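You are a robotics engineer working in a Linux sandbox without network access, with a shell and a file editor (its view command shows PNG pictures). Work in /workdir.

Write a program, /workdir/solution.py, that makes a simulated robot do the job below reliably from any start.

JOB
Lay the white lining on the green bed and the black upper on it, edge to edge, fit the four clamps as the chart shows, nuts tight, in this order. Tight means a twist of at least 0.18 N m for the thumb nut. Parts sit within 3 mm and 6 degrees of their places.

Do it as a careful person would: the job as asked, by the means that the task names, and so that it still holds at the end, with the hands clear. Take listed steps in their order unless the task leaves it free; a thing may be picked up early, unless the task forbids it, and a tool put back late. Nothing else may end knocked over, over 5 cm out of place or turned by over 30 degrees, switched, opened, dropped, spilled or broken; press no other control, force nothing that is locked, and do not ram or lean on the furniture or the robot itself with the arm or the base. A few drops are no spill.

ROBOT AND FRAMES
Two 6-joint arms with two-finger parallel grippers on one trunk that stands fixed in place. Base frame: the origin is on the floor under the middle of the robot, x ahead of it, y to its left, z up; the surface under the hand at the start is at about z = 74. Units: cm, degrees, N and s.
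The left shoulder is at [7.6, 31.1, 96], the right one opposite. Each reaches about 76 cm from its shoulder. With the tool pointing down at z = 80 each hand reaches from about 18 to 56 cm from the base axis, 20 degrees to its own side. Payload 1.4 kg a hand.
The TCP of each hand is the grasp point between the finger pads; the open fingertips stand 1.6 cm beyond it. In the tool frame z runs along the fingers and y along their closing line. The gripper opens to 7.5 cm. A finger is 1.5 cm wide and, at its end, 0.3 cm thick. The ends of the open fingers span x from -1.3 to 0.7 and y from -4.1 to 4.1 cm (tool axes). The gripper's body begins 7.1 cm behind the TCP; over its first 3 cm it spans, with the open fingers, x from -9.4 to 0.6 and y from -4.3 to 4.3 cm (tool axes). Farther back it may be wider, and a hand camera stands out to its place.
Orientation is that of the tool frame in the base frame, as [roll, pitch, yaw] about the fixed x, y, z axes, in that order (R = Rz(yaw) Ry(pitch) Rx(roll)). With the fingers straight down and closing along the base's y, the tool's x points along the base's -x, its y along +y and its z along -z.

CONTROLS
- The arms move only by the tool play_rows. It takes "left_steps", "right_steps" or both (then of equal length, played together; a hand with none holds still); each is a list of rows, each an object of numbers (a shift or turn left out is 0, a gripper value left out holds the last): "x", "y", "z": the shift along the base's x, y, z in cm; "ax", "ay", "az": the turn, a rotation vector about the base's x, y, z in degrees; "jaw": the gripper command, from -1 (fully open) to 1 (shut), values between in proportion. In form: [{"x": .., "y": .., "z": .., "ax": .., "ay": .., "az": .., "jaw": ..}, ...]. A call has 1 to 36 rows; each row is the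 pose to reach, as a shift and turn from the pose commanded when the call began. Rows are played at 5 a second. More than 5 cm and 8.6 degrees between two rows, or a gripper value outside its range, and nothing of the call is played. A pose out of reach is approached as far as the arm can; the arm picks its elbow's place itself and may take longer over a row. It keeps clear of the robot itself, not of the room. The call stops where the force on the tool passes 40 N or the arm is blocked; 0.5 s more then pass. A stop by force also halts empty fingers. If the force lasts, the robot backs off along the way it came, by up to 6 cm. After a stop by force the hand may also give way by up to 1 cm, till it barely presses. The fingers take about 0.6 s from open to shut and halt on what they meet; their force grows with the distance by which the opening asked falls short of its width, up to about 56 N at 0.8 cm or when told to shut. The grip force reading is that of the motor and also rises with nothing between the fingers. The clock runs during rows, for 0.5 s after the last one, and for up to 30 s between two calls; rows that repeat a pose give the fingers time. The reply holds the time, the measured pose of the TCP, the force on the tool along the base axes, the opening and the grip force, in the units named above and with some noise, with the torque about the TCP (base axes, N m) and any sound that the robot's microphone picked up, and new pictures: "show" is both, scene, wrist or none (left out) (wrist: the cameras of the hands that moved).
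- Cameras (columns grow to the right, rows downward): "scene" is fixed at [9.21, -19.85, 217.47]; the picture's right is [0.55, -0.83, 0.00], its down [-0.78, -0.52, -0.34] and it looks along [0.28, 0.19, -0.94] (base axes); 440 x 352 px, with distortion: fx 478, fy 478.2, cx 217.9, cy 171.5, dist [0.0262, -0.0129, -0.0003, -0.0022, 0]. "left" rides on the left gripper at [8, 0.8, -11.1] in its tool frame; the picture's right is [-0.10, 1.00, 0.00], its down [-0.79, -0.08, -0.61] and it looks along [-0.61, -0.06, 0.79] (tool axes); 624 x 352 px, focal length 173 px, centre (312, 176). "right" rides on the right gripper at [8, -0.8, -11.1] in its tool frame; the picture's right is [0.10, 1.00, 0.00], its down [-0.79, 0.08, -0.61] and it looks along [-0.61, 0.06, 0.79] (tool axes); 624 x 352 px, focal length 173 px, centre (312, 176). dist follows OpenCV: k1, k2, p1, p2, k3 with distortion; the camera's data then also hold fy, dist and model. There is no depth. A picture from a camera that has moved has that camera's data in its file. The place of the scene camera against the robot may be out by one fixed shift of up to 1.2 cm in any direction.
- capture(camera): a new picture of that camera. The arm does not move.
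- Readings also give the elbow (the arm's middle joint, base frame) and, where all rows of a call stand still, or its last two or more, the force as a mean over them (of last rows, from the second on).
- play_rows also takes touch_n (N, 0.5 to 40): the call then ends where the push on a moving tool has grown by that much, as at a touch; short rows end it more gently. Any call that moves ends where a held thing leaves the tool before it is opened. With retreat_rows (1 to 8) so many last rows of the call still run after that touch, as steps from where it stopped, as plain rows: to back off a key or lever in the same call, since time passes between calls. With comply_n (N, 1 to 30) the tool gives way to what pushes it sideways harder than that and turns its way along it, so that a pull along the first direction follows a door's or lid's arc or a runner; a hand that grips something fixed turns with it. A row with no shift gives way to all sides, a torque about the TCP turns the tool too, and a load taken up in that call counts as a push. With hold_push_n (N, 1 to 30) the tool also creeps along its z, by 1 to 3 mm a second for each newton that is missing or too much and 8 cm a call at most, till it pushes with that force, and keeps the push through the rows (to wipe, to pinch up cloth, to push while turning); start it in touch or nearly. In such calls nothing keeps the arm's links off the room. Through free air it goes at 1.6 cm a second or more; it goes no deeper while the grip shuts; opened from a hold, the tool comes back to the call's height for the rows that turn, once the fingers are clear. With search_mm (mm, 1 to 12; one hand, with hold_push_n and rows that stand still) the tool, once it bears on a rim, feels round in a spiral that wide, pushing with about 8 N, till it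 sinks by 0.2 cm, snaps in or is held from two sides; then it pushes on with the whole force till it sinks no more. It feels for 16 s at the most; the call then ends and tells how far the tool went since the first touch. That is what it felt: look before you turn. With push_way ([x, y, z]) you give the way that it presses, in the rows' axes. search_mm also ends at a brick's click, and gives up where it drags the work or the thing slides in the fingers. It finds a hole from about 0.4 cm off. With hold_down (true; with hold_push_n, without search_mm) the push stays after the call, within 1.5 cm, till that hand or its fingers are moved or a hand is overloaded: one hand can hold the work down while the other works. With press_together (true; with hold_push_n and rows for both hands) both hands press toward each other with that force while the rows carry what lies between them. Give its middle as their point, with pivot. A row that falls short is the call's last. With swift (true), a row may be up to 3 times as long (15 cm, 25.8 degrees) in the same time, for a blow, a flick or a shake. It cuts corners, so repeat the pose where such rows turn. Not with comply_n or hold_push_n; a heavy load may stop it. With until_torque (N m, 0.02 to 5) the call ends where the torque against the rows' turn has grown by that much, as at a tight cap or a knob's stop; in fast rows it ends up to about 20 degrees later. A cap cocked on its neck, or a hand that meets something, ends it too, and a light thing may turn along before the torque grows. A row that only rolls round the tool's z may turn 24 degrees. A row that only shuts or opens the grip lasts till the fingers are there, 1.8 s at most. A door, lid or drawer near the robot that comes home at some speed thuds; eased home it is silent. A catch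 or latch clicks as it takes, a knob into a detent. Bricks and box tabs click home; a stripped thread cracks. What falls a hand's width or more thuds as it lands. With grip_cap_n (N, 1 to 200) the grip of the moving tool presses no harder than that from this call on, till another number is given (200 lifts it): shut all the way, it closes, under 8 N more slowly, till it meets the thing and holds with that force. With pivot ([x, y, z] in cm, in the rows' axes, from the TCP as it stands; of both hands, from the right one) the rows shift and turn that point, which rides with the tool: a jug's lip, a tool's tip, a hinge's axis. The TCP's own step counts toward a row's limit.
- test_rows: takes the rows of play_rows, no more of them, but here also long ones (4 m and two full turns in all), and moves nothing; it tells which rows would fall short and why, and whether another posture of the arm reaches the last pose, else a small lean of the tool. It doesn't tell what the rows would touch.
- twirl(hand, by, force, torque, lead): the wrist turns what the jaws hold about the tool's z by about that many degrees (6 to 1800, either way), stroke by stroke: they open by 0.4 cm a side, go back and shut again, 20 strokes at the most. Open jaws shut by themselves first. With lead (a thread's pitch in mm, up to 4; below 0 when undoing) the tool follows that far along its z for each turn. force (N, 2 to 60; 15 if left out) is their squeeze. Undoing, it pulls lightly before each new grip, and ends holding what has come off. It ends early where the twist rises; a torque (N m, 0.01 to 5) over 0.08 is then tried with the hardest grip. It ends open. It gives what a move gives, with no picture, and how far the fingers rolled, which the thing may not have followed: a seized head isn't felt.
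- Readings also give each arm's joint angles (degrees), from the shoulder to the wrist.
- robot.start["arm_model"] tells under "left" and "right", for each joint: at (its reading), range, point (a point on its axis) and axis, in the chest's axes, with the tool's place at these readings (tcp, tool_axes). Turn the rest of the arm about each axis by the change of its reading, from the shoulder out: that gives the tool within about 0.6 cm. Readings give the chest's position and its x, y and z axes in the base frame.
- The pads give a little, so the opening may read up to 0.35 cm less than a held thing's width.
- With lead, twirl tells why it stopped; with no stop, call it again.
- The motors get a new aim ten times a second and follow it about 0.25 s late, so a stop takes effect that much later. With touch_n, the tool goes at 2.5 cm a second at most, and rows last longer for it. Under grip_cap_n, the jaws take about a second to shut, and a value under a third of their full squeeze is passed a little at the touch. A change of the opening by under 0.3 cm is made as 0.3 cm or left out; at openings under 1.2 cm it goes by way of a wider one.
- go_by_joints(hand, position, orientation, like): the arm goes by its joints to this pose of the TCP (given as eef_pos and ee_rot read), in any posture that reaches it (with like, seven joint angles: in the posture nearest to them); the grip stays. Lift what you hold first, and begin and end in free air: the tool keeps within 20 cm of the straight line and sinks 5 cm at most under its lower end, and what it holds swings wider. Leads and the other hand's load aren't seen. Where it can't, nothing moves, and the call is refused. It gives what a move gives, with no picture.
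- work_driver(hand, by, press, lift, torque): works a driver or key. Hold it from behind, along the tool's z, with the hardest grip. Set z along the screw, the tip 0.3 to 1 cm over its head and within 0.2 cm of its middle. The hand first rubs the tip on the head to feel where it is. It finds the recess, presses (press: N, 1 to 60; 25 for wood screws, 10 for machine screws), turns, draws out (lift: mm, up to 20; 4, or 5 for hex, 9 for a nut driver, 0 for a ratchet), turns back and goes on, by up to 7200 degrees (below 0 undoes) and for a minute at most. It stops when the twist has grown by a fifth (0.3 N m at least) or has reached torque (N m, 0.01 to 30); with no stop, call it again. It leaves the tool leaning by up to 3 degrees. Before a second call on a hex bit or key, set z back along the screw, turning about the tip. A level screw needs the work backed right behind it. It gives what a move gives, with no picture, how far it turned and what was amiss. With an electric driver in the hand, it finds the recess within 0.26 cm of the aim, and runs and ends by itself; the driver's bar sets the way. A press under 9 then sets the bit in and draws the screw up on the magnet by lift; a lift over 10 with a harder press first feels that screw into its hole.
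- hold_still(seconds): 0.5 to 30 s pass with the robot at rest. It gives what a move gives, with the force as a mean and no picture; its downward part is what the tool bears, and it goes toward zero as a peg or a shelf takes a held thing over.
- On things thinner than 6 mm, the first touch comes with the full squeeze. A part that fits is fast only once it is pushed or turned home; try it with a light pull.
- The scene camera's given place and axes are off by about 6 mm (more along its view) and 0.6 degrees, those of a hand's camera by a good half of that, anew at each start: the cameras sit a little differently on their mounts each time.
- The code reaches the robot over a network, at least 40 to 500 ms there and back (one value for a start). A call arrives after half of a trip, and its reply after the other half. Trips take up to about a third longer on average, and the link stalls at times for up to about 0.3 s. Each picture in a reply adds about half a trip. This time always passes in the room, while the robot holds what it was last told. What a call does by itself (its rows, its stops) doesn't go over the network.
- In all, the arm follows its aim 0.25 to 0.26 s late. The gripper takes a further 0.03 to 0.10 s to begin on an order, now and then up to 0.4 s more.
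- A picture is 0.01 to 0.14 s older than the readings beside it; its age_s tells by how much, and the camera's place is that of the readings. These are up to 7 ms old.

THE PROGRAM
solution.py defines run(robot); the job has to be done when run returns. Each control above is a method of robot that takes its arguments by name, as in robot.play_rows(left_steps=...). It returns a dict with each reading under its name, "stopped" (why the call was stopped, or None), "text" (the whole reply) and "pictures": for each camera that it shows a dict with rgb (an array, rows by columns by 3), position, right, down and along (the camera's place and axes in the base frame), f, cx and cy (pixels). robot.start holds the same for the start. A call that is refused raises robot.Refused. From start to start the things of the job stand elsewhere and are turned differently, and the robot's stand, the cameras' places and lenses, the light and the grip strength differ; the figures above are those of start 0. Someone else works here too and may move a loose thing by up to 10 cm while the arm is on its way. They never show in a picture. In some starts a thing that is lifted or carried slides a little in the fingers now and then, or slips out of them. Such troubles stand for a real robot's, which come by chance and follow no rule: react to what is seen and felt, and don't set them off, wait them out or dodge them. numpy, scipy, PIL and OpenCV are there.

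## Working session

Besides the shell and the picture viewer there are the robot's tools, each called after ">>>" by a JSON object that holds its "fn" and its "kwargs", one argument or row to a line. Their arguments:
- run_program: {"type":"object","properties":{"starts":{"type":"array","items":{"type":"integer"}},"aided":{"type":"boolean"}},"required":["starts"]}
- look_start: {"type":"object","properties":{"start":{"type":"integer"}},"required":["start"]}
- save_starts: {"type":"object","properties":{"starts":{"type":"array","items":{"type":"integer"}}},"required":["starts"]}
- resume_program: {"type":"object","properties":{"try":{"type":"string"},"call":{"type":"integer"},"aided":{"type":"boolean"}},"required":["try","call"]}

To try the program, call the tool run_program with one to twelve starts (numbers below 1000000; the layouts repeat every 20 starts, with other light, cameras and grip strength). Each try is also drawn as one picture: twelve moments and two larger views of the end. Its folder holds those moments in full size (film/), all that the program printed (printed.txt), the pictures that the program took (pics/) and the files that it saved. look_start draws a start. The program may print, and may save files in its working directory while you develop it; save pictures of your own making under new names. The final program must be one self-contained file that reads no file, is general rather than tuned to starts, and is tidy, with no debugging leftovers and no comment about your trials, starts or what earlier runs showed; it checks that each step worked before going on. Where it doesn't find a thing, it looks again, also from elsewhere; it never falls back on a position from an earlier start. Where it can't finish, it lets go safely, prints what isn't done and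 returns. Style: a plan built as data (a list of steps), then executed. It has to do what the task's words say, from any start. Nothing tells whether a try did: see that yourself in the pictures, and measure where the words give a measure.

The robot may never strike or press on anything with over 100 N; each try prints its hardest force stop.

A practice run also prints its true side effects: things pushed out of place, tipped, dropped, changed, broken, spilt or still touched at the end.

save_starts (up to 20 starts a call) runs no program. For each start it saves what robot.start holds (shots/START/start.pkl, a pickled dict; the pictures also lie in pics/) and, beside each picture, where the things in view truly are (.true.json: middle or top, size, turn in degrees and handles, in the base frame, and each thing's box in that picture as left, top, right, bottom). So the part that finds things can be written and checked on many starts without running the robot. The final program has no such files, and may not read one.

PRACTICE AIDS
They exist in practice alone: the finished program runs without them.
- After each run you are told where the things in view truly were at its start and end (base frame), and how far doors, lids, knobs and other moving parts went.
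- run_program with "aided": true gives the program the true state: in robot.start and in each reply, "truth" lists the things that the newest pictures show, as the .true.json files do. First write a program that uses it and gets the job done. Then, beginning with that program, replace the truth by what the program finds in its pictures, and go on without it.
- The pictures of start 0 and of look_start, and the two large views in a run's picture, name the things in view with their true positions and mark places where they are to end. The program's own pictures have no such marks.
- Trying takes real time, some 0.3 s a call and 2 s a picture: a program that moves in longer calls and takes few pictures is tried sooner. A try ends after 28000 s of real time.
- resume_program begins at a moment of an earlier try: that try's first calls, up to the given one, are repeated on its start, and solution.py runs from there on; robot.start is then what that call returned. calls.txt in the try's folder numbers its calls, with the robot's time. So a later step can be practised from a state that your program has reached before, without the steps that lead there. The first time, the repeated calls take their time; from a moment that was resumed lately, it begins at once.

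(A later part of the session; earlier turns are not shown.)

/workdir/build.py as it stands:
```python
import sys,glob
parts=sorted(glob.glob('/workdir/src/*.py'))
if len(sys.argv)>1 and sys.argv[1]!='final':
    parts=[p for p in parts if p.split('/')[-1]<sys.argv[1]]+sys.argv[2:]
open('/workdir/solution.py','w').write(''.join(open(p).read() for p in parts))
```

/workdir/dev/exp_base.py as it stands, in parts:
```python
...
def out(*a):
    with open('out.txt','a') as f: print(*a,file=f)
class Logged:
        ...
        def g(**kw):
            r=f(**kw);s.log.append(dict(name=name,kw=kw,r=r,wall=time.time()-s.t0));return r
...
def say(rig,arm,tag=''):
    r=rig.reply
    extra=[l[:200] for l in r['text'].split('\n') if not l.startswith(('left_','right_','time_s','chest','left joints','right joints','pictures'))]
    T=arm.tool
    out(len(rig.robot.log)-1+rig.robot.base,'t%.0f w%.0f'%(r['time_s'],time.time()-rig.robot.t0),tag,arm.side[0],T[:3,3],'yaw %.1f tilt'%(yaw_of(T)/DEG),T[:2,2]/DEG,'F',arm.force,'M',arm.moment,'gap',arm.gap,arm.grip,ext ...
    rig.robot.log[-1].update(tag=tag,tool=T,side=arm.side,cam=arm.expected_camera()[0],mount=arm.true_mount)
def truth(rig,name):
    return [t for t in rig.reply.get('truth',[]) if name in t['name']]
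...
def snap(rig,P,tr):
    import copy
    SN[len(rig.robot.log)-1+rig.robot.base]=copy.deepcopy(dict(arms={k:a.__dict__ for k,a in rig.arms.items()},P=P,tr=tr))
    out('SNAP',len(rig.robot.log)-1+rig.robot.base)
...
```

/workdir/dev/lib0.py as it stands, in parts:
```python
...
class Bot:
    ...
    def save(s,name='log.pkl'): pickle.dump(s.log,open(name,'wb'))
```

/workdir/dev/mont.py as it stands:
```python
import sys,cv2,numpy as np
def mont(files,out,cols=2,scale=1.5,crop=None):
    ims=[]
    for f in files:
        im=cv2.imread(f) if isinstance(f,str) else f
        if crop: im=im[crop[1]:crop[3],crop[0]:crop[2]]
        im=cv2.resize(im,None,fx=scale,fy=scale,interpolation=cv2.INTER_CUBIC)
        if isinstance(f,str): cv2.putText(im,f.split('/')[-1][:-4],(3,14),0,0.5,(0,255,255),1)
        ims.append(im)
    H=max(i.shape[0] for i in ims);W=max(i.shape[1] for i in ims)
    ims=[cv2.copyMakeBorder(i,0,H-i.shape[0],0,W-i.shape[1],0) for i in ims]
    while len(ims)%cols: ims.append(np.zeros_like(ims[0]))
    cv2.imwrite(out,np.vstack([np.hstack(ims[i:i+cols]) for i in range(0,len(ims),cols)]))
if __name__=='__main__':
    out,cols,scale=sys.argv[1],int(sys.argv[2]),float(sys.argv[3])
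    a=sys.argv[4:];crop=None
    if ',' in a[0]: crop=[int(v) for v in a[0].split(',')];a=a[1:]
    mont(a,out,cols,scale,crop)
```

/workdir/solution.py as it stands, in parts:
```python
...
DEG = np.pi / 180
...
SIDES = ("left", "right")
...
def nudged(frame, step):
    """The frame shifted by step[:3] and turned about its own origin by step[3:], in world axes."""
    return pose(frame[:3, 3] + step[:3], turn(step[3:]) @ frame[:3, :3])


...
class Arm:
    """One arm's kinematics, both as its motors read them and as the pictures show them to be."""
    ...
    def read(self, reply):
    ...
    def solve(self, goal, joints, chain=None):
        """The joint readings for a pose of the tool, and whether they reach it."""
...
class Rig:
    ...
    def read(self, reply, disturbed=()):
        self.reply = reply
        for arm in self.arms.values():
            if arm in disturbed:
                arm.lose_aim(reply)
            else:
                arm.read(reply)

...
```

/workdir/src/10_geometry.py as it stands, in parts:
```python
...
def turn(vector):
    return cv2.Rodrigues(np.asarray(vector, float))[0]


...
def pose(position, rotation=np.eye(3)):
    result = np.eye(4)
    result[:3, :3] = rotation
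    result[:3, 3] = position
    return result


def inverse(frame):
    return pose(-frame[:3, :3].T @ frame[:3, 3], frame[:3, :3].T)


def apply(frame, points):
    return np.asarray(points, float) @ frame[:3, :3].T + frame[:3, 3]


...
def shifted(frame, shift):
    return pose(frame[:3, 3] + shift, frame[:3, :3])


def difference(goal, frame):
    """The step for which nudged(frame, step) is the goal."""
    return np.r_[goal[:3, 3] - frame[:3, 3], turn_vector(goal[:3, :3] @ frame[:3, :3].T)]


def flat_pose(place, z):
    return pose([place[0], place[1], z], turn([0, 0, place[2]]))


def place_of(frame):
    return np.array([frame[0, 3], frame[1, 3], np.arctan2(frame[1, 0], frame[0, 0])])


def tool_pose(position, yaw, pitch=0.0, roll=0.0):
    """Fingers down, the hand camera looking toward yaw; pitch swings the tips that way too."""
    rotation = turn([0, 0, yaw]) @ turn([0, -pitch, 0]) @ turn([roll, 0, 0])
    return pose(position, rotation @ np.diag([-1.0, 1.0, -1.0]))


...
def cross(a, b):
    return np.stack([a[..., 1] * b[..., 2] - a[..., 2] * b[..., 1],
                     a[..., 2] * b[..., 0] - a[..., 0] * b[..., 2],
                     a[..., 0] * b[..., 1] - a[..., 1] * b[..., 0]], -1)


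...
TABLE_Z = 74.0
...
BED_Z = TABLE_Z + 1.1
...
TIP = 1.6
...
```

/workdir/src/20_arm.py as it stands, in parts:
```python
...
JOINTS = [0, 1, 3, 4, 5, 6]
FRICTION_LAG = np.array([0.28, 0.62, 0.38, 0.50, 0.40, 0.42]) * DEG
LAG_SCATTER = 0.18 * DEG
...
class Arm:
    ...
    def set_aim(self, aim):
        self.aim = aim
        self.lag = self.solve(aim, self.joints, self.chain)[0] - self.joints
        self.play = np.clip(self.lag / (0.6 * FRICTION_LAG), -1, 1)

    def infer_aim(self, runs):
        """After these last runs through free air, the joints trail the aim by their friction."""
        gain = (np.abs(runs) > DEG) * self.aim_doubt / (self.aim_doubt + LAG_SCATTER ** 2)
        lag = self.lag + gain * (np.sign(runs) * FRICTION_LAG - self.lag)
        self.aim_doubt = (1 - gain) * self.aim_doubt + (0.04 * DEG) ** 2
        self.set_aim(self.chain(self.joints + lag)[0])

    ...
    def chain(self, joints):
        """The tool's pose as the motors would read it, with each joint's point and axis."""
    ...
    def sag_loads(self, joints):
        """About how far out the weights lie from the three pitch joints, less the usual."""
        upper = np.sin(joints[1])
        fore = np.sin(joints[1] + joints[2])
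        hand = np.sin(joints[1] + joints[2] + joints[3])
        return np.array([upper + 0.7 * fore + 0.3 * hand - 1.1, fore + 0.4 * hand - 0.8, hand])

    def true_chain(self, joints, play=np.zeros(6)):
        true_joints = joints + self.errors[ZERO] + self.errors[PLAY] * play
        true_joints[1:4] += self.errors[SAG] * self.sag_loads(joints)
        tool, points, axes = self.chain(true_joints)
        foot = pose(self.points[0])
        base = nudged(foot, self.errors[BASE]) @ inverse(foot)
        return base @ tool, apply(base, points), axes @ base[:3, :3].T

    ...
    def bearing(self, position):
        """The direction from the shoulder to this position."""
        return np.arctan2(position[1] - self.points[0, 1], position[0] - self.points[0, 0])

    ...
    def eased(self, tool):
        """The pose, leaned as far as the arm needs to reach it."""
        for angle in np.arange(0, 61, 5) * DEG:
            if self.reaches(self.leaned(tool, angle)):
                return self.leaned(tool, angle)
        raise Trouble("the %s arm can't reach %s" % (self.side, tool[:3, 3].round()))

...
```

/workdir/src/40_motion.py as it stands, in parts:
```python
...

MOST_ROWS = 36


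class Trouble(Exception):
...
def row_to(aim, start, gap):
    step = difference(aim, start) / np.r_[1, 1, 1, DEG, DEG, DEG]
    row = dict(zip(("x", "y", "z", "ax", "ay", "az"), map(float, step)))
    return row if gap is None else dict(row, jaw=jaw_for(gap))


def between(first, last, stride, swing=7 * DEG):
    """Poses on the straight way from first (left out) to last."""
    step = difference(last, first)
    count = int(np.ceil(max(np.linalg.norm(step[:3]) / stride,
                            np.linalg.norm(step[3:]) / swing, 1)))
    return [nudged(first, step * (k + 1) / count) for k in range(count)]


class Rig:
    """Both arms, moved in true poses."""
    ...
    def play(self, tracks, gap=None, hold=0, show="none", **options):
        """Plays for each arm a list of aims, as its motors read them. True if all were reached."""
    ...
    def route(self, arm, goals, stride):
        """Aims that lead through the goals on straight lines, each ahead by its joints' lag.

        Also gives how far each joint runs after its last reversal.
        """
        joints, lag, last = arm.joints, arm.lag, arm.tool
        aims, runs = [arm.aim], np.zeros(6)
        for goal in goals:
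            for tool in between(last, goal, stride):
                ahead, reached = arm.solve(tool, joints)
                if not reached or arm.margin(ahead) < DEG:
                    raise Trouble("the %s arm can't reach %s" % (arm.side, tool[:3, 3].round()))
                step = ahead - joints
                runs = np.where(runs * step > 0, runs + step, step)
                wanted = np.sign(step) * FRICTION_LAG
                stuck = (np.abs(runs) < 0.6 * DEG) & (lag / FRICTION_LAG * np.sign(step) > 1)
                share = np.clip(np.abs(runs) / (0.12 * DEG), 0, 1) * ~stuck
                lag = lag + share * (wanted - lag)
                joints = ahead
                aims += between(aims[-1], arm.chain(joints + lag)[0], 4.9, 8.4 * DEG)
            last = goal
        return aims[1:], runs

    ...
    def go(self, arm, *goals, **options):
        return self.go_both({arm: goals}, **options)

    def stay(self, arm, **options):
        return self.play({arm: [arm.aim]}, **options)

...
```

```bash
cd /workdir && cat > dev/fric.py <<'E'
import sys,pickle,glob;sys.path.insert(0,'/workdir')
from solution import *
np.set_printoptions(precision=2,suppress=True,linewidth=200,sign=' ')
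def collect(path):
    log=pickle.load(open(path,'rb'));st=log[0]['r']
    if 'arm_model' not in st: return []
    rec=[]
    for side in SIDES:
        a=Arm(st,side);aim=a.aim;run=np.zeros(6);qa=a.joints.copy()
        for l in log[1:]:
            kw,r=l['kw'],l['r'];rows=kw.get(side+'_steps')
            if l['name'] not in('play_rows','capture'): break
            if not rows: continue
            if r['stopped'] or 'out of reach' in r['text'] or 'hold_push_n' in kw: break
            q0=a.joints.copy()
            for row in rows:
                T=nudged(aim,np.array([row.get(k,0) for k in('x','y','z','ax','ay','az')])*np.r_[1,1,1,DEG,DEG,DEG])
                q=a.solve(T,qa,a.chain)[0];s=q-qa;run=np.where(np.abs(s)<1e-5,run,np.where(run*s>0,run+s,s));qa=q
            aim=T;a.aim=aim;a.read(r)
            rec.append(np.r_[a.joints,a.lag,run,side=='left'])
    return rec
if __name__=='__main__':
  for p in sorted(glob.glob('/workdir/runs/*/log.pkl')):
    try: R=np.array(collect(p))
    except Exception as e: print(p,e);continue
    if len(R)<8: continue
    print(p,len(R));np.save('/tmp/f_%s.npy'%p.split('/')[-2],R)
  R=np.vstack([np.load(f) for f in glob.glob('/tmp/f_*.npy')])
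  q=R[:,:6];up=np.sin(q[:,1]);fo=np.sin(q[:,1]+q[:,2]);ha=np.sin(q[:,1]+q[:,2]+q[:,3])
  loads=[0*up,up+0.7*fo+0.3*ha,fo+0.4*ha,ha,0*up,0*up]
  for j in range(6):
    m=np.abs(R[:,12+j])>3*DEG;s=np.sign(R[m,12+j]);L=loads[j][m];y=R[m,6+j]/DEG
    A=np.c_[s,s*L,np.ones(len(s)),L];c=np.linalg.lstsq(A,y,rcond=None)[0];print(j,m.sum(),c,'rms',(y-A@c).std().round(2),'load range',L.min().round(2),L.max().round(2))
E
python3 dev/fric.py
```

```text
/workdir/runs/003_start1/log.pkl tuple indices must be integers or slices, not str
/workdir/runs/004_start1/log.pkl 'kw'
/workdir/runs/005_start1/log.pkl 15
/workdir/runs/005_start14/log.pkl 12
/workdir/runs/006_start0/log.pkl 11
/workdir/runs/007_start0/log.pkl 12
/workdir/runs/008_start0/log.pkl 12
/workdir/runs/009_start0/log.pkl 'right'
/workdir/runs/010_start0/log.pkl 'right'
/workdir/runs/011_start0/log.pkl 'left'
0 59 [ 0.15  0.    0.03  0.  ] rms 0.16 load range 0.0 0.0
1 48 [ 0.03  0.85 -0.05 -0.06] rms 0.23 load range 0.5 1.35
2 45 [-0.93  1.76  0.66 -0.86] rms 0.34 load range 0.36 0.98
3 51 [ 0.61 -1.28  0.11 -0.96] rms 0.27 load range -0.07 0.19
4 24 [ 0.53  0.    0.    0.  ] rms 0.15 load range 0.0 0.0
5 55 [ 0.33  0.    0.02  0.  ] rms 0.19 load range 0.0 0.0
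```

```bash
cd /workdir && python3 - <<'E'
import sys,pickle,glob;sys.path.insert(0,'/workdir');sys.path.insert(0,'/workdir/dev')
from fric import *
log=pickle.load(open('runs/004_start1/log.pkl','rb'));print(type(log[1]),log[1].keys() if hasattr(log[1],'keys') else len(log[1]),log[0].keys())
R=np.vstack([np.load(f) for f in glob.glob('/tmp/f_*.npy')])
q=R[:,:6]
for j in (0,2,3):
    m=np.abs(R[:,12+j])>3*DEG;s=np.sign(R[m,12+j]);y=R[m,6+j]/DEG
    print(j,'pos',np.sort(y[s>0]),'neg',np.sort(y[s<0]))
E
```

```text
<class 'dict'> dict_keys(['tag', 'h', 'r', 'cmd']) dict_keys(['tag', 'r', 'cmd'])
0 pos [-0.2  -0.11 -0.03  0.06  0.06  0.06  0.06  0.07  0.1   0.1   0.1   0.12  0.16  0.17  0.18  0.18  0.2   0.2   0.21  0.21  0.21  0.22  0.27  0.27  0.28  0.28  0.3   0.31  0.32  0.33  0.36  0.4   0.45] neg [-0.33 -0.32 -0.31 -0.29 -0.26 -0.26 -0.26 -0.25 -0.25 -0.22 -0.21 -0.2  -0.19 -0.15 -0.12 -0.11 -0.11 -0.1  -0.07 -0.03 -0.    0.01  0.03  0.05  0.08  0.6 ]
2 pos [-0.84 -0.06  0.13  0.18  0.2   0.21  0.24  0.28  0.31  0.34  0.43  0.44  0.44  0.45  0.46  0.47  0.48  0.49  0.49  0.51  0.51  0.52  0.57  0.57  0.6   0.64  0.74  0.82  1.31] neg [-1.5  -1.5  -1.36 -1.31 -1.1  -0.98 -0.98 -0.69 -0.69 -0.65 -0.61 -0.43 -0.37 -0.29 -0.22  0.02]
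3 pos [ 0.43  0.43  0.46  0.46  0.49  0.59  0.59  0.61  0.67  0.86  0.89  0.91  0.91  0.93  1.15  1.15] neg [-0.99 -0.87 -0.85 -0.8  -0.77 -0.68 -0.66 -0.65 -0.64 -0.63 -0.6  -0.6  -0.59 -0.59 -0.58 -0.57 -0.55 -0.52 -0.51 -0.49 -0.48 -0.43 -0.42 -0.41 -0.41 -0.39 -0.38 -0.37 -0.3  -0.28 -0.24 -0.23 -0.15
  0.24  0.5 ]
```

```bash
cd /workdir && python3 - <<'E'
p='src/20_arm.py'
s=open(p).read()
s=s.replace("FRICTION_LAG = np.array([0.28, 0.62, 0.38, 0.50, 0.40, 0.42]) * DEG","FRICTION_LAG = np.array([0.22, 0.92, 0.50, 0.48, 0.48, 0.38]) * DEG")
s=s.replace("self.play = np.clip(self.lag / (0.6 * FRICTION_LAG), -1, 1)","self.play = np.clip(self.lag / (0.5 * self.friction(self.joints)), -1, 1)")
s=s.replace("lag = self.lag + gain * (np.sign(runs) * FRICTION_LAG - self.lag)","lag = self.lag + gain * (np.sign(runs) * self.friction(self.joints) - self.lag)")
s=s.replace('''    def true_chain(self''','''    def friction(self, joints):
        """By how much each joint trails its aim as it slides; the shoulder's load adds to it."""
        return FRICTION_LAG * [1, max(1 + self.sag_loads(joints)[0] / 1.1, 0.3), 1, 1, 1, 1]

    def true_chain(self''')
open(p,'w').write(s)
p='src/40_motion.py'
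s=open(p).read()
s=s.replace('''                wanted = np.sign(step) * FRICTION_LAG
                stuck = (np.abs(runs) < 0.6 * DEG) & (lag / FRICTION_LAG * np.sign(step) > 1)
''','''                wanted = np.sign(step) * arm.friction(ahead)
                stuck = (np.abs(runs) < 0.6 * DEG) & (lag * wanted > wanted ** 2)
''')
s=s.replace('''    def stay(self''','''    def trim(self, arm, goal, held=np.eye(4), joints=WRIST, within=0.07, tries=5):
        """Sets a frame on the hand over its goal with three light joints; the rest stay stuck."""
        for attempt in range(tries + 1):
            tool, points, axes = arm.true_chain(arm.joints, arm.play)
            frame = tool @ held
            miss = difference(goal, frame)[[0, 1, 5]]
            if np.hypot(*miss[:2]) < within and abs(miss[2]) < within / 9:
                return True
            if attempt == tries:
                return False
            slopes = np.hstack([cross(axes, frame[:3, 3] - points), axes])[:, [0, 1, 5]]
            step = np.zeros(6)
            step[joints] = np.linalg.solve(slopes[joints].T, miss)
            step *= np.linalg.norm(slopes * [1, 1, 9], axis=1) * np.abs(step) > 0.6 * within
            way = np.sign(step)
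            slack = np.maximum(arm.friction(arm.joints) - way * arm.lag, 0)
            aim = arm.chain(arm.joints + arm.lag + step + way * slack)[0]
            self.play({arm: between(arm.aim, aim, 0.6)})

    def stay(self''')
s=s.replace("MOST_ROWS = 36\n","MOST_ROWS = 36\nWRIST, LEVEL_WRIST = [3, 4, 5], [0, 3, 5]\n")
open(p,'w').write(s)
E
cat > dev/e3.py <<'E'

OWN=np.array([(9.3,-10.9),(9.3,10.9),(-8.8,4.8),(-8.8,-4.8)])
def T(rig,P):
    for t in truth(rig,'junior'):
        c=np.array(t['own_corners'])
        if abs(t['centre'][1]-P[1])<15: out('      ',t['name'][7:],(c[:,:2]-P[:2]-OWN).round(1).tolist(),c[:,2],t['top_z'],t['lies_open'])
def cloth_place(rig,name):
    c=np.array(truth(rig,name)[0]['own_corners'])[:,:2];m=OWN.mean(0);s=(OWN-m).T@(c-c.mean(0))
    yaw=np.arctan2(s[0,1]-s[1,0],s[0,0]+s[1,1]);return np.r_[c.mean(0)-turn([0,0,yaw])[:2,:2]@m,yaw]
TIPS=pose([0.3,0,TIP])
def drag(rig,a,F0,F1,z,spot=(4,0),gap=7,depth=0.6,yaw=0,dgap=0):
    p=apply(F0,[*spot,z+TIP+0.1]);yaw=0.5*a.bearing(p)
    G=a.eased(tool_pose(p,yaw))
    rig.go(a,a.eased(shifted(G,[0,0,3.5])),shifted(G,[0,0,0.5]),gap=gap)
    rig.go(a,shifted(G,[0,0,-depth]),stride=0.5,pressing=True);say(rig,a,'press')
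    if dgap: rig.stay(a,gap=gap+dgap,hold=1)
    S=a.tool@TIPS;goal=F1@inverse(F0)@S
    ok=rig.trim(a,goal,TIPS,LEVEL_WRIST);e=difference(goal,a.tool@TIPS);say(rig,a,'drag err %s %.1f'%(e[:2],e[5]/DEG))
    rig.go(a,shifted(a.tool,[0,0,0.6]),a.eased(shifted(a.tool,[0,0,3])),a.eased(tool_pose([F1[0,3],F1[1,3]+a.sign*3,86],yaw)),show='wrist')
def cloth_exp(robot,rig,a,name,tr,P,yaw,gap,push,z0,xp=-4.8,clear=1.2):
    c=np.array(tr[name]['centre']);g=np.array([c[0]-1,c[1],TABLE_Z])
    def at(x,z,tilt=0): return nudged(tool_pose(g+[x,0,TIP+z],yaw),np.r_[0,0,0,0,-tilt*DEG,0])
    rig.go(a,at(xp,3),at(xp,0.6),gap=gap);say(rig,a,'above')
    rig.stay(a,hold=7,hold_push_n=push);say(rig,a,'push')
    rig.stay(a,hold=2,hold_push_n=push,gap=0,show='wrist');say(rig,a,'pinch');T(rig,c-[1,0,0])
    xf=xp+gap/2;H=10.5-xf
    rig.go(a,at(xp,2),at(xp+4,9,15),at(9,H+3.5,30),hold=1);say(rig,a,'lift')
    g[:]=[P[0],P[1],z0]
    rig.go(a,at(10,H+2.5,30),hold=3,show='wrist');say(rig,a,'over');T(rig,P);snap(rig,P,tr)
    rig.go(a,at(9.5,H-0.5,30),at(6,H-4,25),hold=1,stride=1.5,show='wrist');say(rig,a,'touch');T(rig,P)
    rig.go(a,at(xf+3,3.5,5),at(xf+1,clear+0.3,0),at(xf,clear),hold=1,stride=1.5,show='wrist');say(rig,a,'down');T(rig,P);snap(rig,P,tr)
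    rig.stay(a,gap=2.5,hold=2);say(rig,a,'open')
    rig.go(a,at(xf,5),a.eased(at(0,10)),show='wrist');say(rig,a,'look');T(rig,P);snap(rig,P,tr)
def experiment(robot,rig,L,R,P,tr):
    a=L;rig.robot.start['x']=0
    rig.go(a,a.eased(tool_pose([P[0],P[1]+5,86],-20*DEG)),show='wrist')
    pl=cloth_place(rig,'lining');out('place',pl[:2]-P[:2],pl[2]/DEG)
    drag(rig,a,flat_pose(pl,0),flat_pose(P,0),BED_Z+0.2,dgap=-0.4);T(rig,P)
    rig.go(a,tool_pose([30,a.sign*36,90],0));snap(rig,P,tr)
    a=R
    cloth_exp(robot,rig,R,'junior upper',tr,P,90*DEG,4.5,6,BED_Z+0.2)
    for k in range(2):
        pl=cloth_place(rig,'upper');out('place',pl[:2]-P[:2],pl[2]/DEG)
        drag(rig,a,flat_pose(pl,0),flat_pose(P,0),BED_Z+0.6);T(rig,P)
E
echo "010_start0 37" > dev/resume.txt; python3 build.py 50 dev/exp_base.py dev/e3.py && python3 -c "import solution"; tail -3 runs/010_start0/calls.txt
```

```text
35 76.1 s play_rows
36 77.8 s play_rows
37 80.9 s play_rows
```

>>> {"fn": "resume_program", "kwargs": {
  "try": "010_start0",
  "call": 37,
  "aided": true
}}

```text
start 0: the program ran to its end; ended at 144 s after 36 calls; force stops 0; side effects: none; picture: runs/012_start0/film.png
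truly, at the start (base frame, cm): junior lining middle [40.2, 31.0, 74.1], its own corners [[48.5, 20.1, 74.1], [48.5, 41.9, 74.1], [30.4, 35.8, 74.1], [30.4, 26.2, 74.1]], 100% lying open; junior upper middle [40.2, -32.0, 74.2], its own corners [[48.5, -42.9, 74.2], [48.5, -21.1, 74.2], [30.4, -27.2, 74.2], [30.4, -36.8, 74.2]], 100% lying open; finger clamp middle [55.5, 37.9, 74.8], turned -83.0 degrees; finger clamp middle [68.3, 33.4, 74.8], turned -142.0 degrees; finger clamp middle [62.4, 7.2, 74.8], turned 144.0 degrees; finger clamp middle [54.7, 21.6, 74.8], turned -54.0 degrees; thumb nut middle [55.5, -23.7, 74.7], turned -59.0 degrees; thumb nut middle [59.7, -44.7, 74.7], turned -146.0 degrees; thumb nut middle [64.9, -9.4, 74.7], turned -104.0 degrees; thumb nut middle [52.1, -35.3, 74.7], turned 144.0 degrees
truly, at the end (base frame, cm): junior lining middle [39.0, -0.6, 75.2], its own corners [[47.2, -11.6, 75.2], [47.1, 10.5, 75.2], [29.3, 3.7, 74.6], [29.4, -5.2, 74.8]], 100% lying open; junior upper middle [43.3, -0.9, 75.5], its own corners [[51.0, -12.3, 75.3], [51.9, 9.9, 75.3], [33.8, 4.0, 75.6], [33.5, -4.9, 75.8]], 100% lying open; finger clamp middle [55.5, 37.9, 74.8], turned -83.0 degrees; finger clamp middle [68.3, 33.4, 74.8], turned -142.0 degrees; finger clamp middle [62.4, 7.2, 74.8], turned 144.0 degrees; finger clamp middle [54.7, 21.6, 74.8], turned -54.0 degrees; thumb nut middle [55.5, -23.7, 74.7], turned -59.0 degrees; thumb nut middle [59.7, -44.7, 74.7], turned -146.0 degrees; thumb nut middle [64.9, -9.4, 74.7], turned -104.0 degrees; thumb nut middle [52.1, -35.3, 74.7], turned 144.0 degrees; chart middle [78.1, 4.1, 87.3], turned -90.0 degrees
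```

```bash
cd /workdir && D=$(ls -d runs/* | tail -1); cat $D/out.txt | cut -c1-330; ls $D/pics/*.png | xargs -n1 basename | tr '\n' ' '
```

```text
place [ 0.   -0.39] -0.2336644280976646
40 t86 w11 press l [47.1  -0.94 77.25] yaw -18.6 tilt [ 4.97 -3.46] F [ 6.3 -2.5 -0.7] M [0.05 0.07 0.  ] gap 6.96 0.2 
46 t92 w29 drag err [-0.03  0.  ] 0.1 l [47.12 -0.52 77.73] yaw -18.5 tilt [ 4.5  -3.27] F [-8.5  6.9  2.2] M [ 0.02 -0.15 -0.02] gap 6.58 0.1 
       lining [[-0.2, -0.5], [-0.5, -0.0], [-0.1, -0.9], [0.1, -0.1]] [75.2 75.2 75.2 75.2] 75.9 1.0
SNAP 48
49 t101 w40 above r [ 34.15 -32.02  76.17] yaw 89.7 tilt [-0.37  0.34] F [-0.7 -1.3  2.2] M [ 0.02  0.09 -0.05] gap 4.51 0.0 
50 t103 w46 push r [ 34.15 -32.02  75.92] yaw 89.7 tilt [-0.47  0.34] F [-1.53 -0.58  8.34] M [0.18 0.02 0.01] gap 4.51 0.1 
51 t109 w66 pinch r [ 34.6  -32.17  75.89] yaw 90.3 tilt [ 0.42 -0.84] F [-2.66 -0.04 10.56] M [0.18 0.07 0.04] gap 0.38 17.9 
       upper [[-0.9, 0.3], [-1.4, -0.2], [0.7, -1.3], [0.6, 1.0]] [74.2 74.2 74.2 74.2] 75.9 0.98
52 t112 w75 lift r [ 48.27 -31.72  91.36] yaw 90.1 tilt [28.2   0.35] F [1.8 0.  0.2] M [0.04 0.23 0.08] gap 0.38 18.3 
53 t115 w89 over r [52.64 -0.45 92.  ] yaw 90.1 tilt [28.58  0.14] F [-7.9  -8.27 -2.12] M [0.07 0.04 0.07] gap 0.38 17.3 
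       lining [[-0.2, -0.5], [-0.5, -0.0], [-0.1, -0.9], [0.1, -0.1]] [75.2 75.2 75.2 75.2] 75.9 1.0
       upper [[1.9, 1.4], [4.4, -0.1], [17.9, -1.1], [15.9, 2.5]] [77.1 78.9 87.3 87.8] 91.6 0.38
SNAP 53
54 t117 w99 touch r [48.76 -0.7  86.22] yaw 90.0 tilt [24.53 -0.07] F [ 6.7  4.2 -0.2] M [-0.12  0.03  0.02] gap 0.38 16.9 
       lining [[-0.2, -0.5], [-0.5, -0.0], [-0.1, -0.9], [0.1, -0.1]] [75.2 75.2 75.2 75.2] 75.9 1.0
       upper [[3.1, -0.3], [3.6, -0.6], [13.9, -1.3], [12.6, 1.5]] [74.6 75.1 81.5 81.7] 85.8 0.55
55 t119 w112 down r [40.37 -0.81 78.  ] yaw 90.0 tilt [ 0.52 -0.61] F [ 4.5  3.6 -1.7] M [-0.07 -0.06  0.05] gap 0.36 17.0 
       lining [[-2.3, -0.4], [-2.6, -0.2], [-2.3, -0.9], [-2.1, -0.3]] [75.2 75.2 74.9 75.1] 75.8 1.0
       upper [[1.1, -0.6], [1.3, -1.1], [3.4, -1.5], [2.8, 0.7]] [75.2 75.2 75.4 75.9] 77.6 1.0
SNAP 55
56 t121 w116 open r [40.3  -0.64 78.13] yaw 89.8 tilt [ 0.43 -0.22] F [ 5.46  5.06 -1.4 ] M [-0.06 -0.03  0.03] gap 2.47 0.0 
57 t122 w119 look r [42.65 -0.3  86.72] yaw 89.8 tilt [0.11 0.13] F [-6.8 -6.4 -1.1] M [ 0.01 -0.1  -0.05] gap 2.47 0.1 
       lining [[-2.3, -0.4], [-2.6, -0.2], [-2.2, -0.9], [-2.1, -0.3]] [75.2 75.2 74.9 75.1] 75.8 1.0
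       upper [[1.5, -1.1], [2.3, -0.9], [2.3, -0.5], [2.0, 0.1]] [75.1 75.2 75.7 75.8] 76.2 1.0
SNAP 57
place [ 2.03 -0.61] -2.3280414434048864
59 t127 w130 press r [48.32 -1.42 77.14] yaw 16.9 tilt [3.13 2.09] F [-6.2 -2.8  3.7] M [-0.06 -0.08 -0.06] gap 6.98 0.0 
64 t133 w150 drag err [0.16 0.23] 0.1 r [46.21 -0.83 77.11] yaw 19.2 tilt [ 0.6  -0.07] F [-8.7 -5.3  3.9] M [ 0.   -0.14  0.  ] gap 6.98 0.0 
       lining [[-4.6, -0.1], [-4.9, 0.1], [-4.5, -0.7], [-4.4, -0.0]] [75.2 75.2 74.6 74.8] 75.7 1.0
       upper [[-0.9, -0.8], [-0.1, -0.5], [-0.1, -0.3], [-0.3, 0.3]] [75.3 75.3 75.7 75.8] 76.2 1.0
place [-0.35 -0.34] -2.025823363978119
67 t137 w164 press r [46.12 -1.05 77.31] yaw 17.9 tilt [3.45 2.4 ] F [10.8  8.  -1.3] M [-0.12  0.14  0.01] gap 6.98 0.0 
72 t142 w179 drag err [0.15 0.04] 0.0 r [46.29 -0.64 77.29] yaw 19.9 tilt [4.42 3.14] F [7.3 4.6 0.9] M [-0.07  0.07 -0.02] gap 6.98 0.1 
       lining [[-4.8, -0.2], [-4.9, 0.1], [-4.6, -0.6], [-4.5, 0.1]] [75.2 75.2 74.6 74.8] 75.7 1.0
       upper [[-1.0, -0.9], [-0.1, -0.5], [-0.1, -0.3], [-0.4, 0.4]] [75.3 75.3 75.6 75.8] 76.2 1.0
054_left.png 065_left.png 071_right.png 074_right.png 075_right.png 077_right.png 079_right.png 089_right.png 098_right.png 
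```

```bash
cd /workdir
sed -i 's/def trim(self, arm, goal, held=np.eye(4), joints=WRIST, within=0.07, tries=5):/def trim(self, arm, goal, held=np.eye(4), joints=WRIST, within=0.07, tries=5, **options):/; s/self.play({arm: between(arm.aim, aim, 0.6)})/self.play({arm: between(arm.aim, aim, 0.6)}, **options)/' src/40_motion.py
python3 - <<'E'
s=open('/workdir/dev/e3.py').read()
head=s[:s.index('def drag(')]
open('/workdir/dev/e_common.py','w').write(head)
open('/workdir/dev/e5.py','w').write('''
def experiment(robot,rig,L,R,P,tr):
    F=flat_pose(P,BED_Z+0.2)
    def tips(x,y,z,yaw=0,pitch=0): return F@tool_pose([x,y,z],yaw,pitch)@inverse(TIPS)
    a=L
    rig.go(a,a.eased(tips(-8.4,0,4,0,10*DEG)),tips(-8.4,0,0.6,0,10*DEG),gap=4)
    rig.stay(a,hold=6,hold_push_n=4);say(rig,a,'press')
    rig.stay(a,hold=2,hold_push_n=4,gap=5,show='wrist');say(rig,a,'spread');T(rig,P)
    rig.go(a,tips(-8.4,0,2,0,10*DEG),tips(-8.2,0,3,0,42*DEG),gap=5,show='wrist');say(rig,a,'lean');T(rig,P)
    rig.go(a,tips(-8.2,0,0.4,0,42*DEG))
    rig.stay(a,hold=6,hold_push_n=5,push_way=[0,0,-1],hold_down=True,show='both');say(rig,a,'pin');T(rig,P);snap(rig,P,tr)
    a=R;yaw=90*DEG;gap=4.5;xp=-3.6;push=6
    c=np.array(tr['junior upper']['centre']);g=np.array([c[0]-1,c[1],TABLE_Z])
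    def at(x,z,tilt=0): return nudged(tool_pose(g+[x,0,TIP+z],yaw),np.r_[0,0,0,0,-tilt*DEG,0])
    rig.go(a,at(xp,3),at(xp,0.6),gap=gap);say(rig,a,'above')
    rig.stay(a,hold=7,hold_push_n=push);say(rig,a,'push')
    rig.stay(a,hold=2,hold_push_n=push,gap=0,show='wrist');say(rig,a,'pinch');T(rig,c-[1,0,0])
    xf=xp+gap/2;H=10.5-xf
    rig.go(a,at(xp,2),at(xp+4,9,15),at(10,H+3.5,25),hold=1);say(rig,a,'lift')
    g[:]=[P[0],P[1],BED_Z+0.2]
    rig.go(a,at(10.5,H+2.5,25),hold=3,show='wrist');say(rig,a,'over');T(rig,P);snap(rig,P,tr)
    rig.go(a,at(10,H-0.5,25),at(7,H-4,18),hold=1,stride=1.5,show='wrist');say(rig,a,'touch');T(rig,P)
    rig.go(a,at(xf+4,3,3),at(xf+2,1.3,0),at(xf,1.0),hold=1,stride=1,show='both');say(rig,a,'down');T(rig,P);snap(rig,P,tr)
    for k in range(2):
        c=np.array(truth(rig,'upper')[0]['own_corners'])[:2,:2];l=np.array(truth(rig,'lining')[0]['own_corners'])[:2,:2]
        ang=lambda c:np.arctan2(*(c[1]-c[0])*[-1,1])
        D=flat_pose([*l.mean(0),ang(l)],0)@inverse(flat_pose([*c.mean(0),ang(c)],0))
        rig.trim(a,D@a.tool@TIPS,TIPS,LEVEL_WRIST,tries=3);rig.stay(a,show='wrist');say(rig,a,'trim');T(rig,P)
    snap(rig,P,tr)
    rig.stay(a,hold=7,hold_push_n=4,show='wrist');say(rig,a,'press');T(rig,P)
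    rig.go(L,tips(-8.6,0,2,0,42*DEG),tips(-12,12,8,0,20*DEG),tool_pose([30,36,90],0))
    aims=[shifted(a.aim,[-k*gap/2/5,0,0]) for k in range(1,6)]
    rows=[row_to(x,a.aim,(k+1)*gap/5) for k,x in enumerate(aims)]
    a.aim=aims[-1];rig.read(robot.play_rows(right_steps=rows,hold_push_n=4,show='wrist'));say(rig,a,'open');T(rig,P)
    rig.go(a,shifted(a.tool,[0,0,3]),a.eased(at(0,10)),show='wrist');say(rig,a,'look');T(rig,P);snap(rig,P,tr)
''')
E
echo "012_start0 48" > dev/resume.txt; python3 build.py 50 dev/exp_base.py dev/e_common.py dev/e5.py && python3 -c "import solution"
```

```text
(no output)
```

>>> {"fn": "resume_program", "kwargs": {
  "try": "012_start0",
  "call": 48,
  "aided": true
}}

```text
start 0: the program ran to its end; ended at 146 s after 25 calls; force stops 0; side effects: junior upper is still touched; picture: runs/013_start0/film.png
truly, at the start (base frame, cm): junior lining middle [40.2, 31.0, 74.1], its own corners [[48.5, 20.1, 74.1], [48.5, 41.9, 74.1], [30.4, 35.8, 74.1], [30.4, 26.2, 74.1]], 100% lying open; junior upper middle [40.2, -32.0, 74.2], its own corners [[48.5, -42.9, 74.2], [48.5, -21.1, 74.2], [30.4, -27.2, 74.2], [30.4, -36.8, 74.2]], 100% lying open; finger clamp middle [55.5, 37.9, 74.8], turned -83.0 degrees; finger clamp middle [68.3, 33.4, 74.8], turned -142.0 degrees; finger clamp middle [62.4, 7.2, 74.8], turned 144.0 degrees; finger clamp middle [54.7, 21.6, 74.8], turned -54.0 degrees; thumb nut middle [55.5, -23.7, 74.7], turned -59.0 degrees; thumb nut middle [59.7, -44.7, 74.7], turned -146.0 degrees; thumb nut middle [64.9, -9.4, 74.7], turned -104.0 degrees; thumb nut middle [52.1, -35.3, 74.7], turned 144.0 degrees
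truly, at the end (base frame, cm): junior lining middle [43.3, -1.0, 75.2], its own corners [[52.9, -10.8, 75.2], [50.1, 10.9, 75.2], [33.1, 2.3, 75.2], [34.3, -6.7, 75.2]], 100% lying open; junior upper middle [47.2, -1.1, 80.9], its own corners [[52.0, -12.2, 76.3], [53.3, 8.8, 75.3], [41.8, 3.7, 80.5], [41.1, -4.6, 81.7]], 72% lying open; finger clamp middle [55.5, 37.9, 74.8], turned -83.0 degrees; finger clamp middle [68.3, 33.4, 74.8], turned -142.0 degrees; finger clamp middle [62.4, 7.2, 74.8], turned 144.0 degrees; finger clamp middle [54.7, 21.6, 74.8], turned -54.0 degrees; thumb nut middle [55.5, -23.7, 74.7], turned -59.0 degrees; thumb nut middle [59.7, -44.7, 74.7], turned -146.0 degrees; thumb nut middle [64.9, -9.4, 74.7], turned -104.0 degrees; thumb nut middle [52.1, -35.3, 74.7], turned 144.0 degrees; chart middle [78.1, 4.1, 87.3], turned -90.0 degrees
```

```bash
cd /workdir && D=$(ls -d runs/* | tail -1); cat $D/out.txt | cut -c1-330; ls $D/pics/*.png | xargs -n1 basename | tr '\n' ' '
```

```text
50 t102 w10 press l [34.25 -0.24 77.07] yaw 0.0 tilt [9.65 0.53] F [-1.32  2.28  5.91] M [ 0.01  0.15 -0.02] gap 3.96 0.0 
51 t104 w14 spread l [34.33 -0.07 77.08] yaw -0.0 tilt [9.79 0.86] F [-1.92  2.13  7.94] M [-0.07  0.05  0.  ] gap 4.94 0.1 
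       lining [[0.1, -0.3], [-0.6, -0.1], [-0.1, -1.0], [0.2, -0.5]] [75.2 75.2 75.2 75.2] 75.8 1.0
52 t106 w19 lean l [33.77 -0.23 78.34] yaw 0.3 tilt [38.1   0.39] F [ 2.8 -5.2 -2.5] M [0.09 0.09 0.02] gap 4.97 0.1 
       lining [[0.1, -0.3], [-0.6, -0.1], [-0.2, -1.1], [0.2, -0.5]] [75.2 75.2 75.2 75.2] 75.9 1.0
54 t109 w26 pin l [34.21 -0.7  77.08] yaw 0.5 tilt [39.9   0.09] F [-2.19  2.67  8.23] M [0.1  0.09 0.06] gap 4.97 0.8 
       lining [[0.5, -0.2], [-0.4, -0.1], [0.2, -1.3], [0.6, -0.7]] [75.2 75.2 75.1 75.3] 75.9 1.0
SNAP 54
55 t112 w37 above r [ 35.41 -32.02  76.18] yaw 89.7 tilt [-0.27  0.34] F [ 0.5 -0.5  2. ] M [ 0.03  0.08 -0.08] gap 4.51 0.1 
56 t115 w42 push r [ 35.38 -32.03  75.89] yaw 89.7 tilt [-0.17  0.24] F [-1.13 -0.12  8.51] M [0.12 0.08 0.  ] gap 4.51 0.0 
57 t121 w61 pinch r [ 35.8  -32.22  75.85] yaw 90.2 tilt [ 0.67 -0.73] F [-2.81  0.33 10.6 ] M [ 0.19  0.03 -0.02] gap 0.41 15.1 
       upper [[-0.7, 0.9], [-2.0, 0.2], [0.9, -1.2], [0.9, 0.7]] [74.2 74.2 74.2 74.2] 76.1 0.98
58 t123 w69 lift r [ 49.1  -31.9   90.27] yaw 90.3 tilt [23.77  0.31] F [-5.1 -0.1 -0.8] M [ 0.05 -0.07 -0.01] gap 0.38 14.4 
59 t126 w83 over r [53.29 -0.3  90.7 ] yaw 90.1 tilt [24.13  0.03] F [-7.76 -7.11 -1.39] M [0.13 0.05 0.08] gap 0.38 14.7 
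       lining [[0.9, -0.3], [-0.2, -0.1], [0.5, -1.4], [0.9, -0.8]] [75.2 75.2 75.1 75.2] 75.9 1.0
       upper [[3.4, 0.4], [5.5, 0.5], [18.6, -0.7], [16.5, 2.1]] [78.1 79.7 84.6 85. ] 90.2 0.41
SNAP 59
60 t128 w91 touch r [49.73 -0.83 84.39] yaw 89.9 tilt [17.48 -0.68] F [4.6 3.9 0.9] M [-0.1  -0.03  0.03] gap 0.38 15.0 
       lining [[0.9, -0.3], [-0.2, -0.1], [0.5, -1.4], [0.9, -0.8]] [75.2 75.2 75.1 75.2] 75.9 1.0
       upper [[4.5, -1.0], [5.8, -0.4], [14.5, -1.3], [12.7, 1.2]] [74.2 75.1 78.4 78.8] 83.9 0.69
61 t132 w104 down r [41.9  -0.49 78.32] yaw 89.6 tilt [1.29 0.44] F [ 5.6  5.1 -1.4] M [-0.08  0.    0.08] gap 0.41 14.4 
       lining [[0.8, -0.2], [-0.3, -0.2], [0.5, -1.4], [0.9, -0.8]] [75.2 75.2 75.1 75.2] 75.9 1.0
       upper [[0.2, -1.1], [2.1, -1.8], [11.0, -0.5], [8.9, 0.4]] [75.6 75.6 75.5 75.4] 78.5 0.83
SNAP 61
65 t136 w118 trim r [41.51 -0.62 78.58] yaw 97.5 tilt [ 0.48 -1.24] F [ 3.03 -1.8  -4.02] M [-0.09  0.16 -0.36] gap 0.38 14.2 
       lining [[1.0, -0.1], [-0.6, -0.1], [0.5, -1.6], [0.9, -1.0]] [75.2 75.2 75.2 75.2] 76.0 1.0
       upper [[0.4, -0.7], [1.2, -1.4], [10.1, -0.4], [8.9, 0.4]] [75.5 75.5 75.5 75.4] 78.7 0.83
69 t139 w131 trim r [41.39 -0.79 78.71] yaw 103.9 tilt [ 0.01 -2.92] F [ 9.61  1.29 -5.01] M [-0.1   0.55 -0.63] gap 0.38 14.6 
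       lining [[1.3, 0.2], [-1.2, 0.1], [0.2, -2.2], [0.8, -1.5]] [75.2 75.2 75.1 75.2] 75.9 1.0
       upper [[1.0, -0.4], [0.5, -1.0], [9.6, -0.6], [9.0, 0.2]] [75.5 75.5 75.5 75.4] 78.8 0.84
SNAP 69
70 t142 w140 press r [41.25 -0.87 78.34] yaw 104.1 tilt [ 0.15 -2.86] F [13.03  5.72 -0.49] M [-0.17  0.87 -0.63] gap 0.38 14.3 
       lining [[1.3, 0.2], [-1.2, 0.1], [0.2, -2.2], [0.8, -1.5]] [75.2 75.2 75.1 75.2] 75.9 1.0
       upper [[1.0, -0.4], [0.4, -1.0], [9.6, -0.5], [9.0, 0.1]] [75.5 75.6 75.5 75.4] 78.6 0.85
72 t144 w149 open r [40.24 -0.54 77.99] yaw 104.8 tilt [-0.79 -3.35] F [ 4.7  0.5 -2.3] M [-0.34  0.39 -0.58] gap 0.46 6.7 ["right hand out of reach, approached as far as the arm can: row 1 (row 1: the arm would meet the robot's body; short by 0.4 cm and 0.0 degrees)"]
       lining [[0.9, 0.6], [-1.9, 0.5], [-0.8, -2.0], [0.4, -1.4]] [75.2 75.2 75.2 75.2] 75.8 1.0
       upper [[0.4, 0.4], [-1.1, -0.2], [9.0, -0.2], [8.5, 0.3]] [75.8 75.5 75.5 75.4] 79.0 0.84
73 t146 w157 look r [44.83 -0.71 85.81] yaw 89.9 tilt [-0.11 -0.69] F [-0.9  1.4 -0.1] M [-0.07 -0.09  0.05] gap 0.91 0.0 
       lining [[0.9, 0.6], [-1.9, 0.5], [-0.8, -2.0], [0.4, -1.4]] [75.2 75.2 75.2 75.2] 75.8 1.0
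       upper [[-0.0, -0.8], [1.3, -1.6], [7.9, -0.6], [7.2, 0.7]] [76.3 75.3 80.5 81.7] 85.5 0.72
SNAP 73
073_left.png 074_left.png 076_left.png 076_scene.png 080_right.png 083_right.png 084_right.png 085_right.png 085_scene.png 089_right.png 093_right.png 095_right.png 097_right.png 098_right.png 
```

```bash
cd /workdir/runs/013_start0/pics && python3 ../../../dev/mont.py /workdir/v/a.png 3 0.8 073_left.png 076_left.png 080_right.png 084_right.png 085_right.png 093_right.png; python3 ../../../dev/mont.py /workdir/v/b.png 2 2.5 60,80,280,300 076_scene.png 085_scene.png
```

```text
(no output)
```

View /workdir/v/a.png

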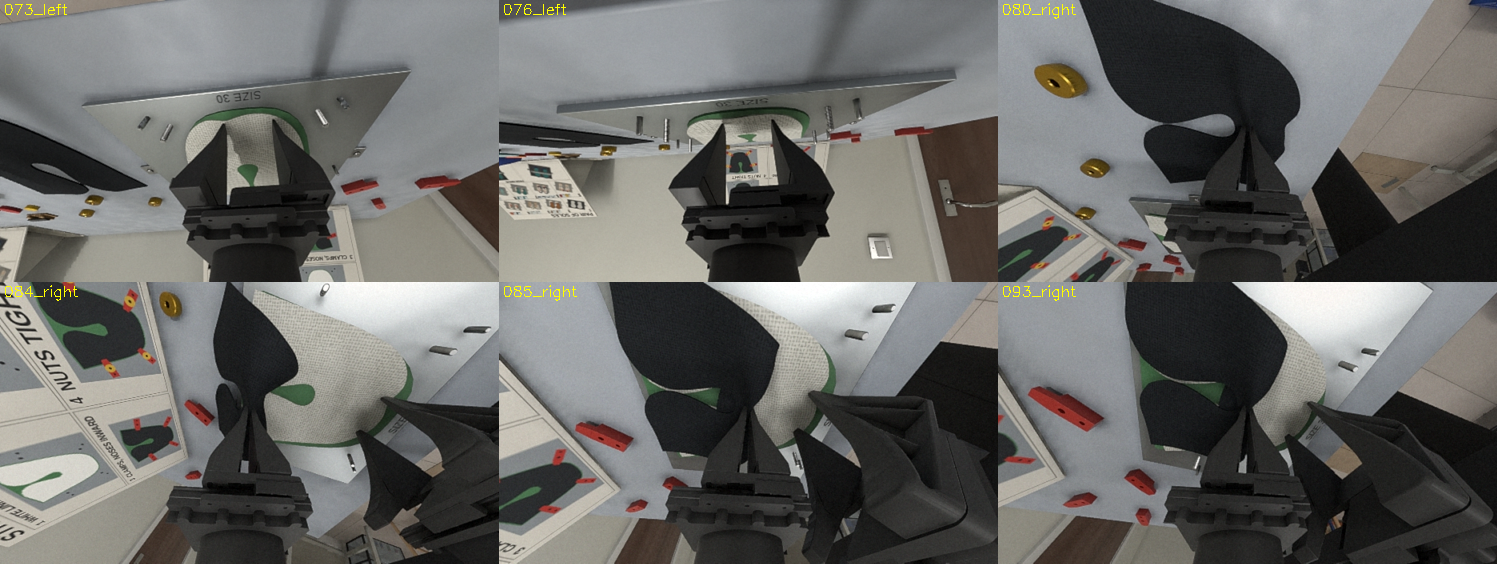

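View /workdir/v/b.png

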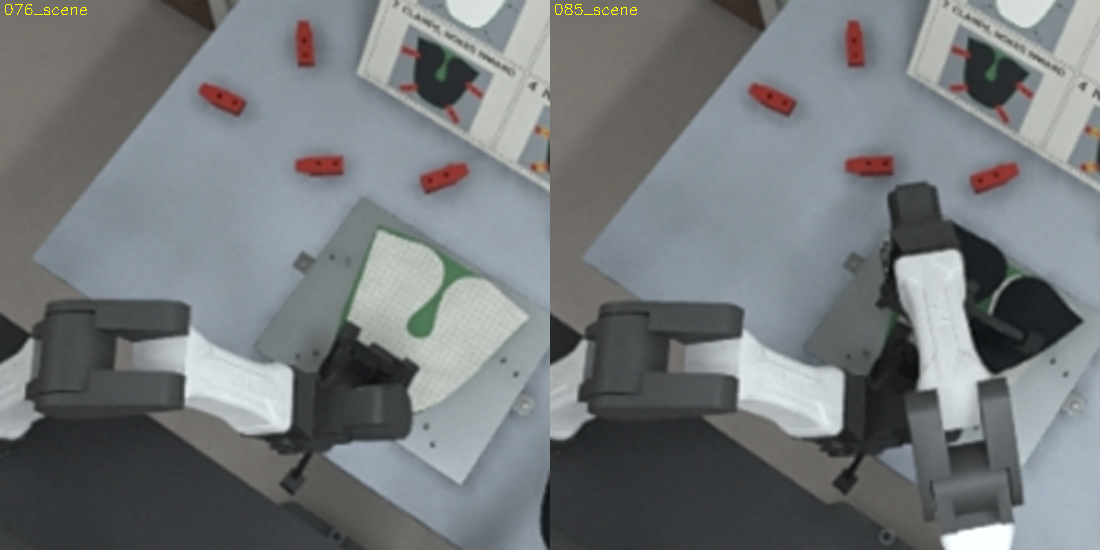

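```bash
cd /workdir
cat > dev/e6.py <<'E'

def heel(rig,name):
    c=np.array(truth(rig,name)[0]['own_corners'])[:2,:2];d=c[1]-c[0]
    return flat_pose([*c.mean(0),np.arctan2(-d[0],d[1])],0)@pose([-9.3,0,0])
def experiment(robot,rig,L,R,P,tr):
    a=R;yaw=90*DEG;gap=4.0;xp=-7.0;push=6
    c=np.array(tr['junior upper']['centre']);F=flat_pose([c[0]-1,c[1],0],TABLE_Z)
    def at(x,z,tilt=0): return a.eased(F@nudged(tool_pose([x,0,z],yaw),np.r_[0,0,0,0,-tilt*DEG,0])@pose([0,0,-TIP]))
    rig.go(a,at(xp,3),at(xp,0.6),gap=gap);say(rig,a,'above')
    rig.stay(a,hold=7,hold_push_n=push);say(rig,a,'push')
    rig.stay(a,hold=2,hold_push_n=push,gap=0,show='wrist');say(rig,a,'pinch');T(rig,c-[1,0,0])
    xf=xp+gap/2;H=10.5-xf
    rig.go(a,at(xp,2),at(xp+5,10,20),at(10,H+2.5,35),hold=1);say(rig,a,'lift')
    F=flat_pose(P,BED_Z+0.2);C=np.eye(4)
    for k in range(4):
        rig.go(a,at(10.5,H+1.2,35),hold=3,show='wrist' if k==0 else 'none');say(rig,a,'over')
        if k==0: T(rig,P);snap(rig,P,tr)
        rig.go(a,at(10,H-1,35),at(6,H-4,32),at(1.5,H-5.5,30),stride=1.2,show='wrist');say(rig,a,'taut %s'%difference(at(1.5,H-5.5,30),a.tool)[:3]);T(rig,P)
        rig.go(a,at(xf+0.8,2,20),at(xf-0.2,1.0,15),stride=1.2,show='wrist');say(rig,a,'down');T(rig,P);snap(rig,P,tr)
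        U,Lg=heel(rig,'upper'),heel(rig,'lining');e=place_of(inverse(Lg@pose([9.3,0,0]))@U@pose([9.3,0,0]));out('   REL',e[:2],e[2]/DEG)
        if k==3:break
        rig.go(a,at(xf+2,4,25),at(5,H-4,32),at(10,H,35),stride=2.5)
        F=Lg@inverse(U)@F
    g=a.aim;aims=[shifted(g,[-k*gap/2/5,0,0]) for k in range(1,6)]
    rows=[row_to(x,a.aim,(k+1)*gap/5) for k,x in enumerate(aims)]
    a.aim=aims[-1];rig.read(robot.play_rows(right_steps=rows,show='wrist'));say(rig,a,'open');T(rig,P)
    rig.go(a,shifted(a.tool,[0,0,3]),at(0,10),show='wrist');say(rig,a,'look');T(rig,P);snap(rig,P,tr)
E
echo "012_start0 48" > dev/resume.txt; python3 build.py 50 dev/exp_base.py dev/e_common.py dev/e6.py && python3 -c "import solution"
```

```text
(no output)
```

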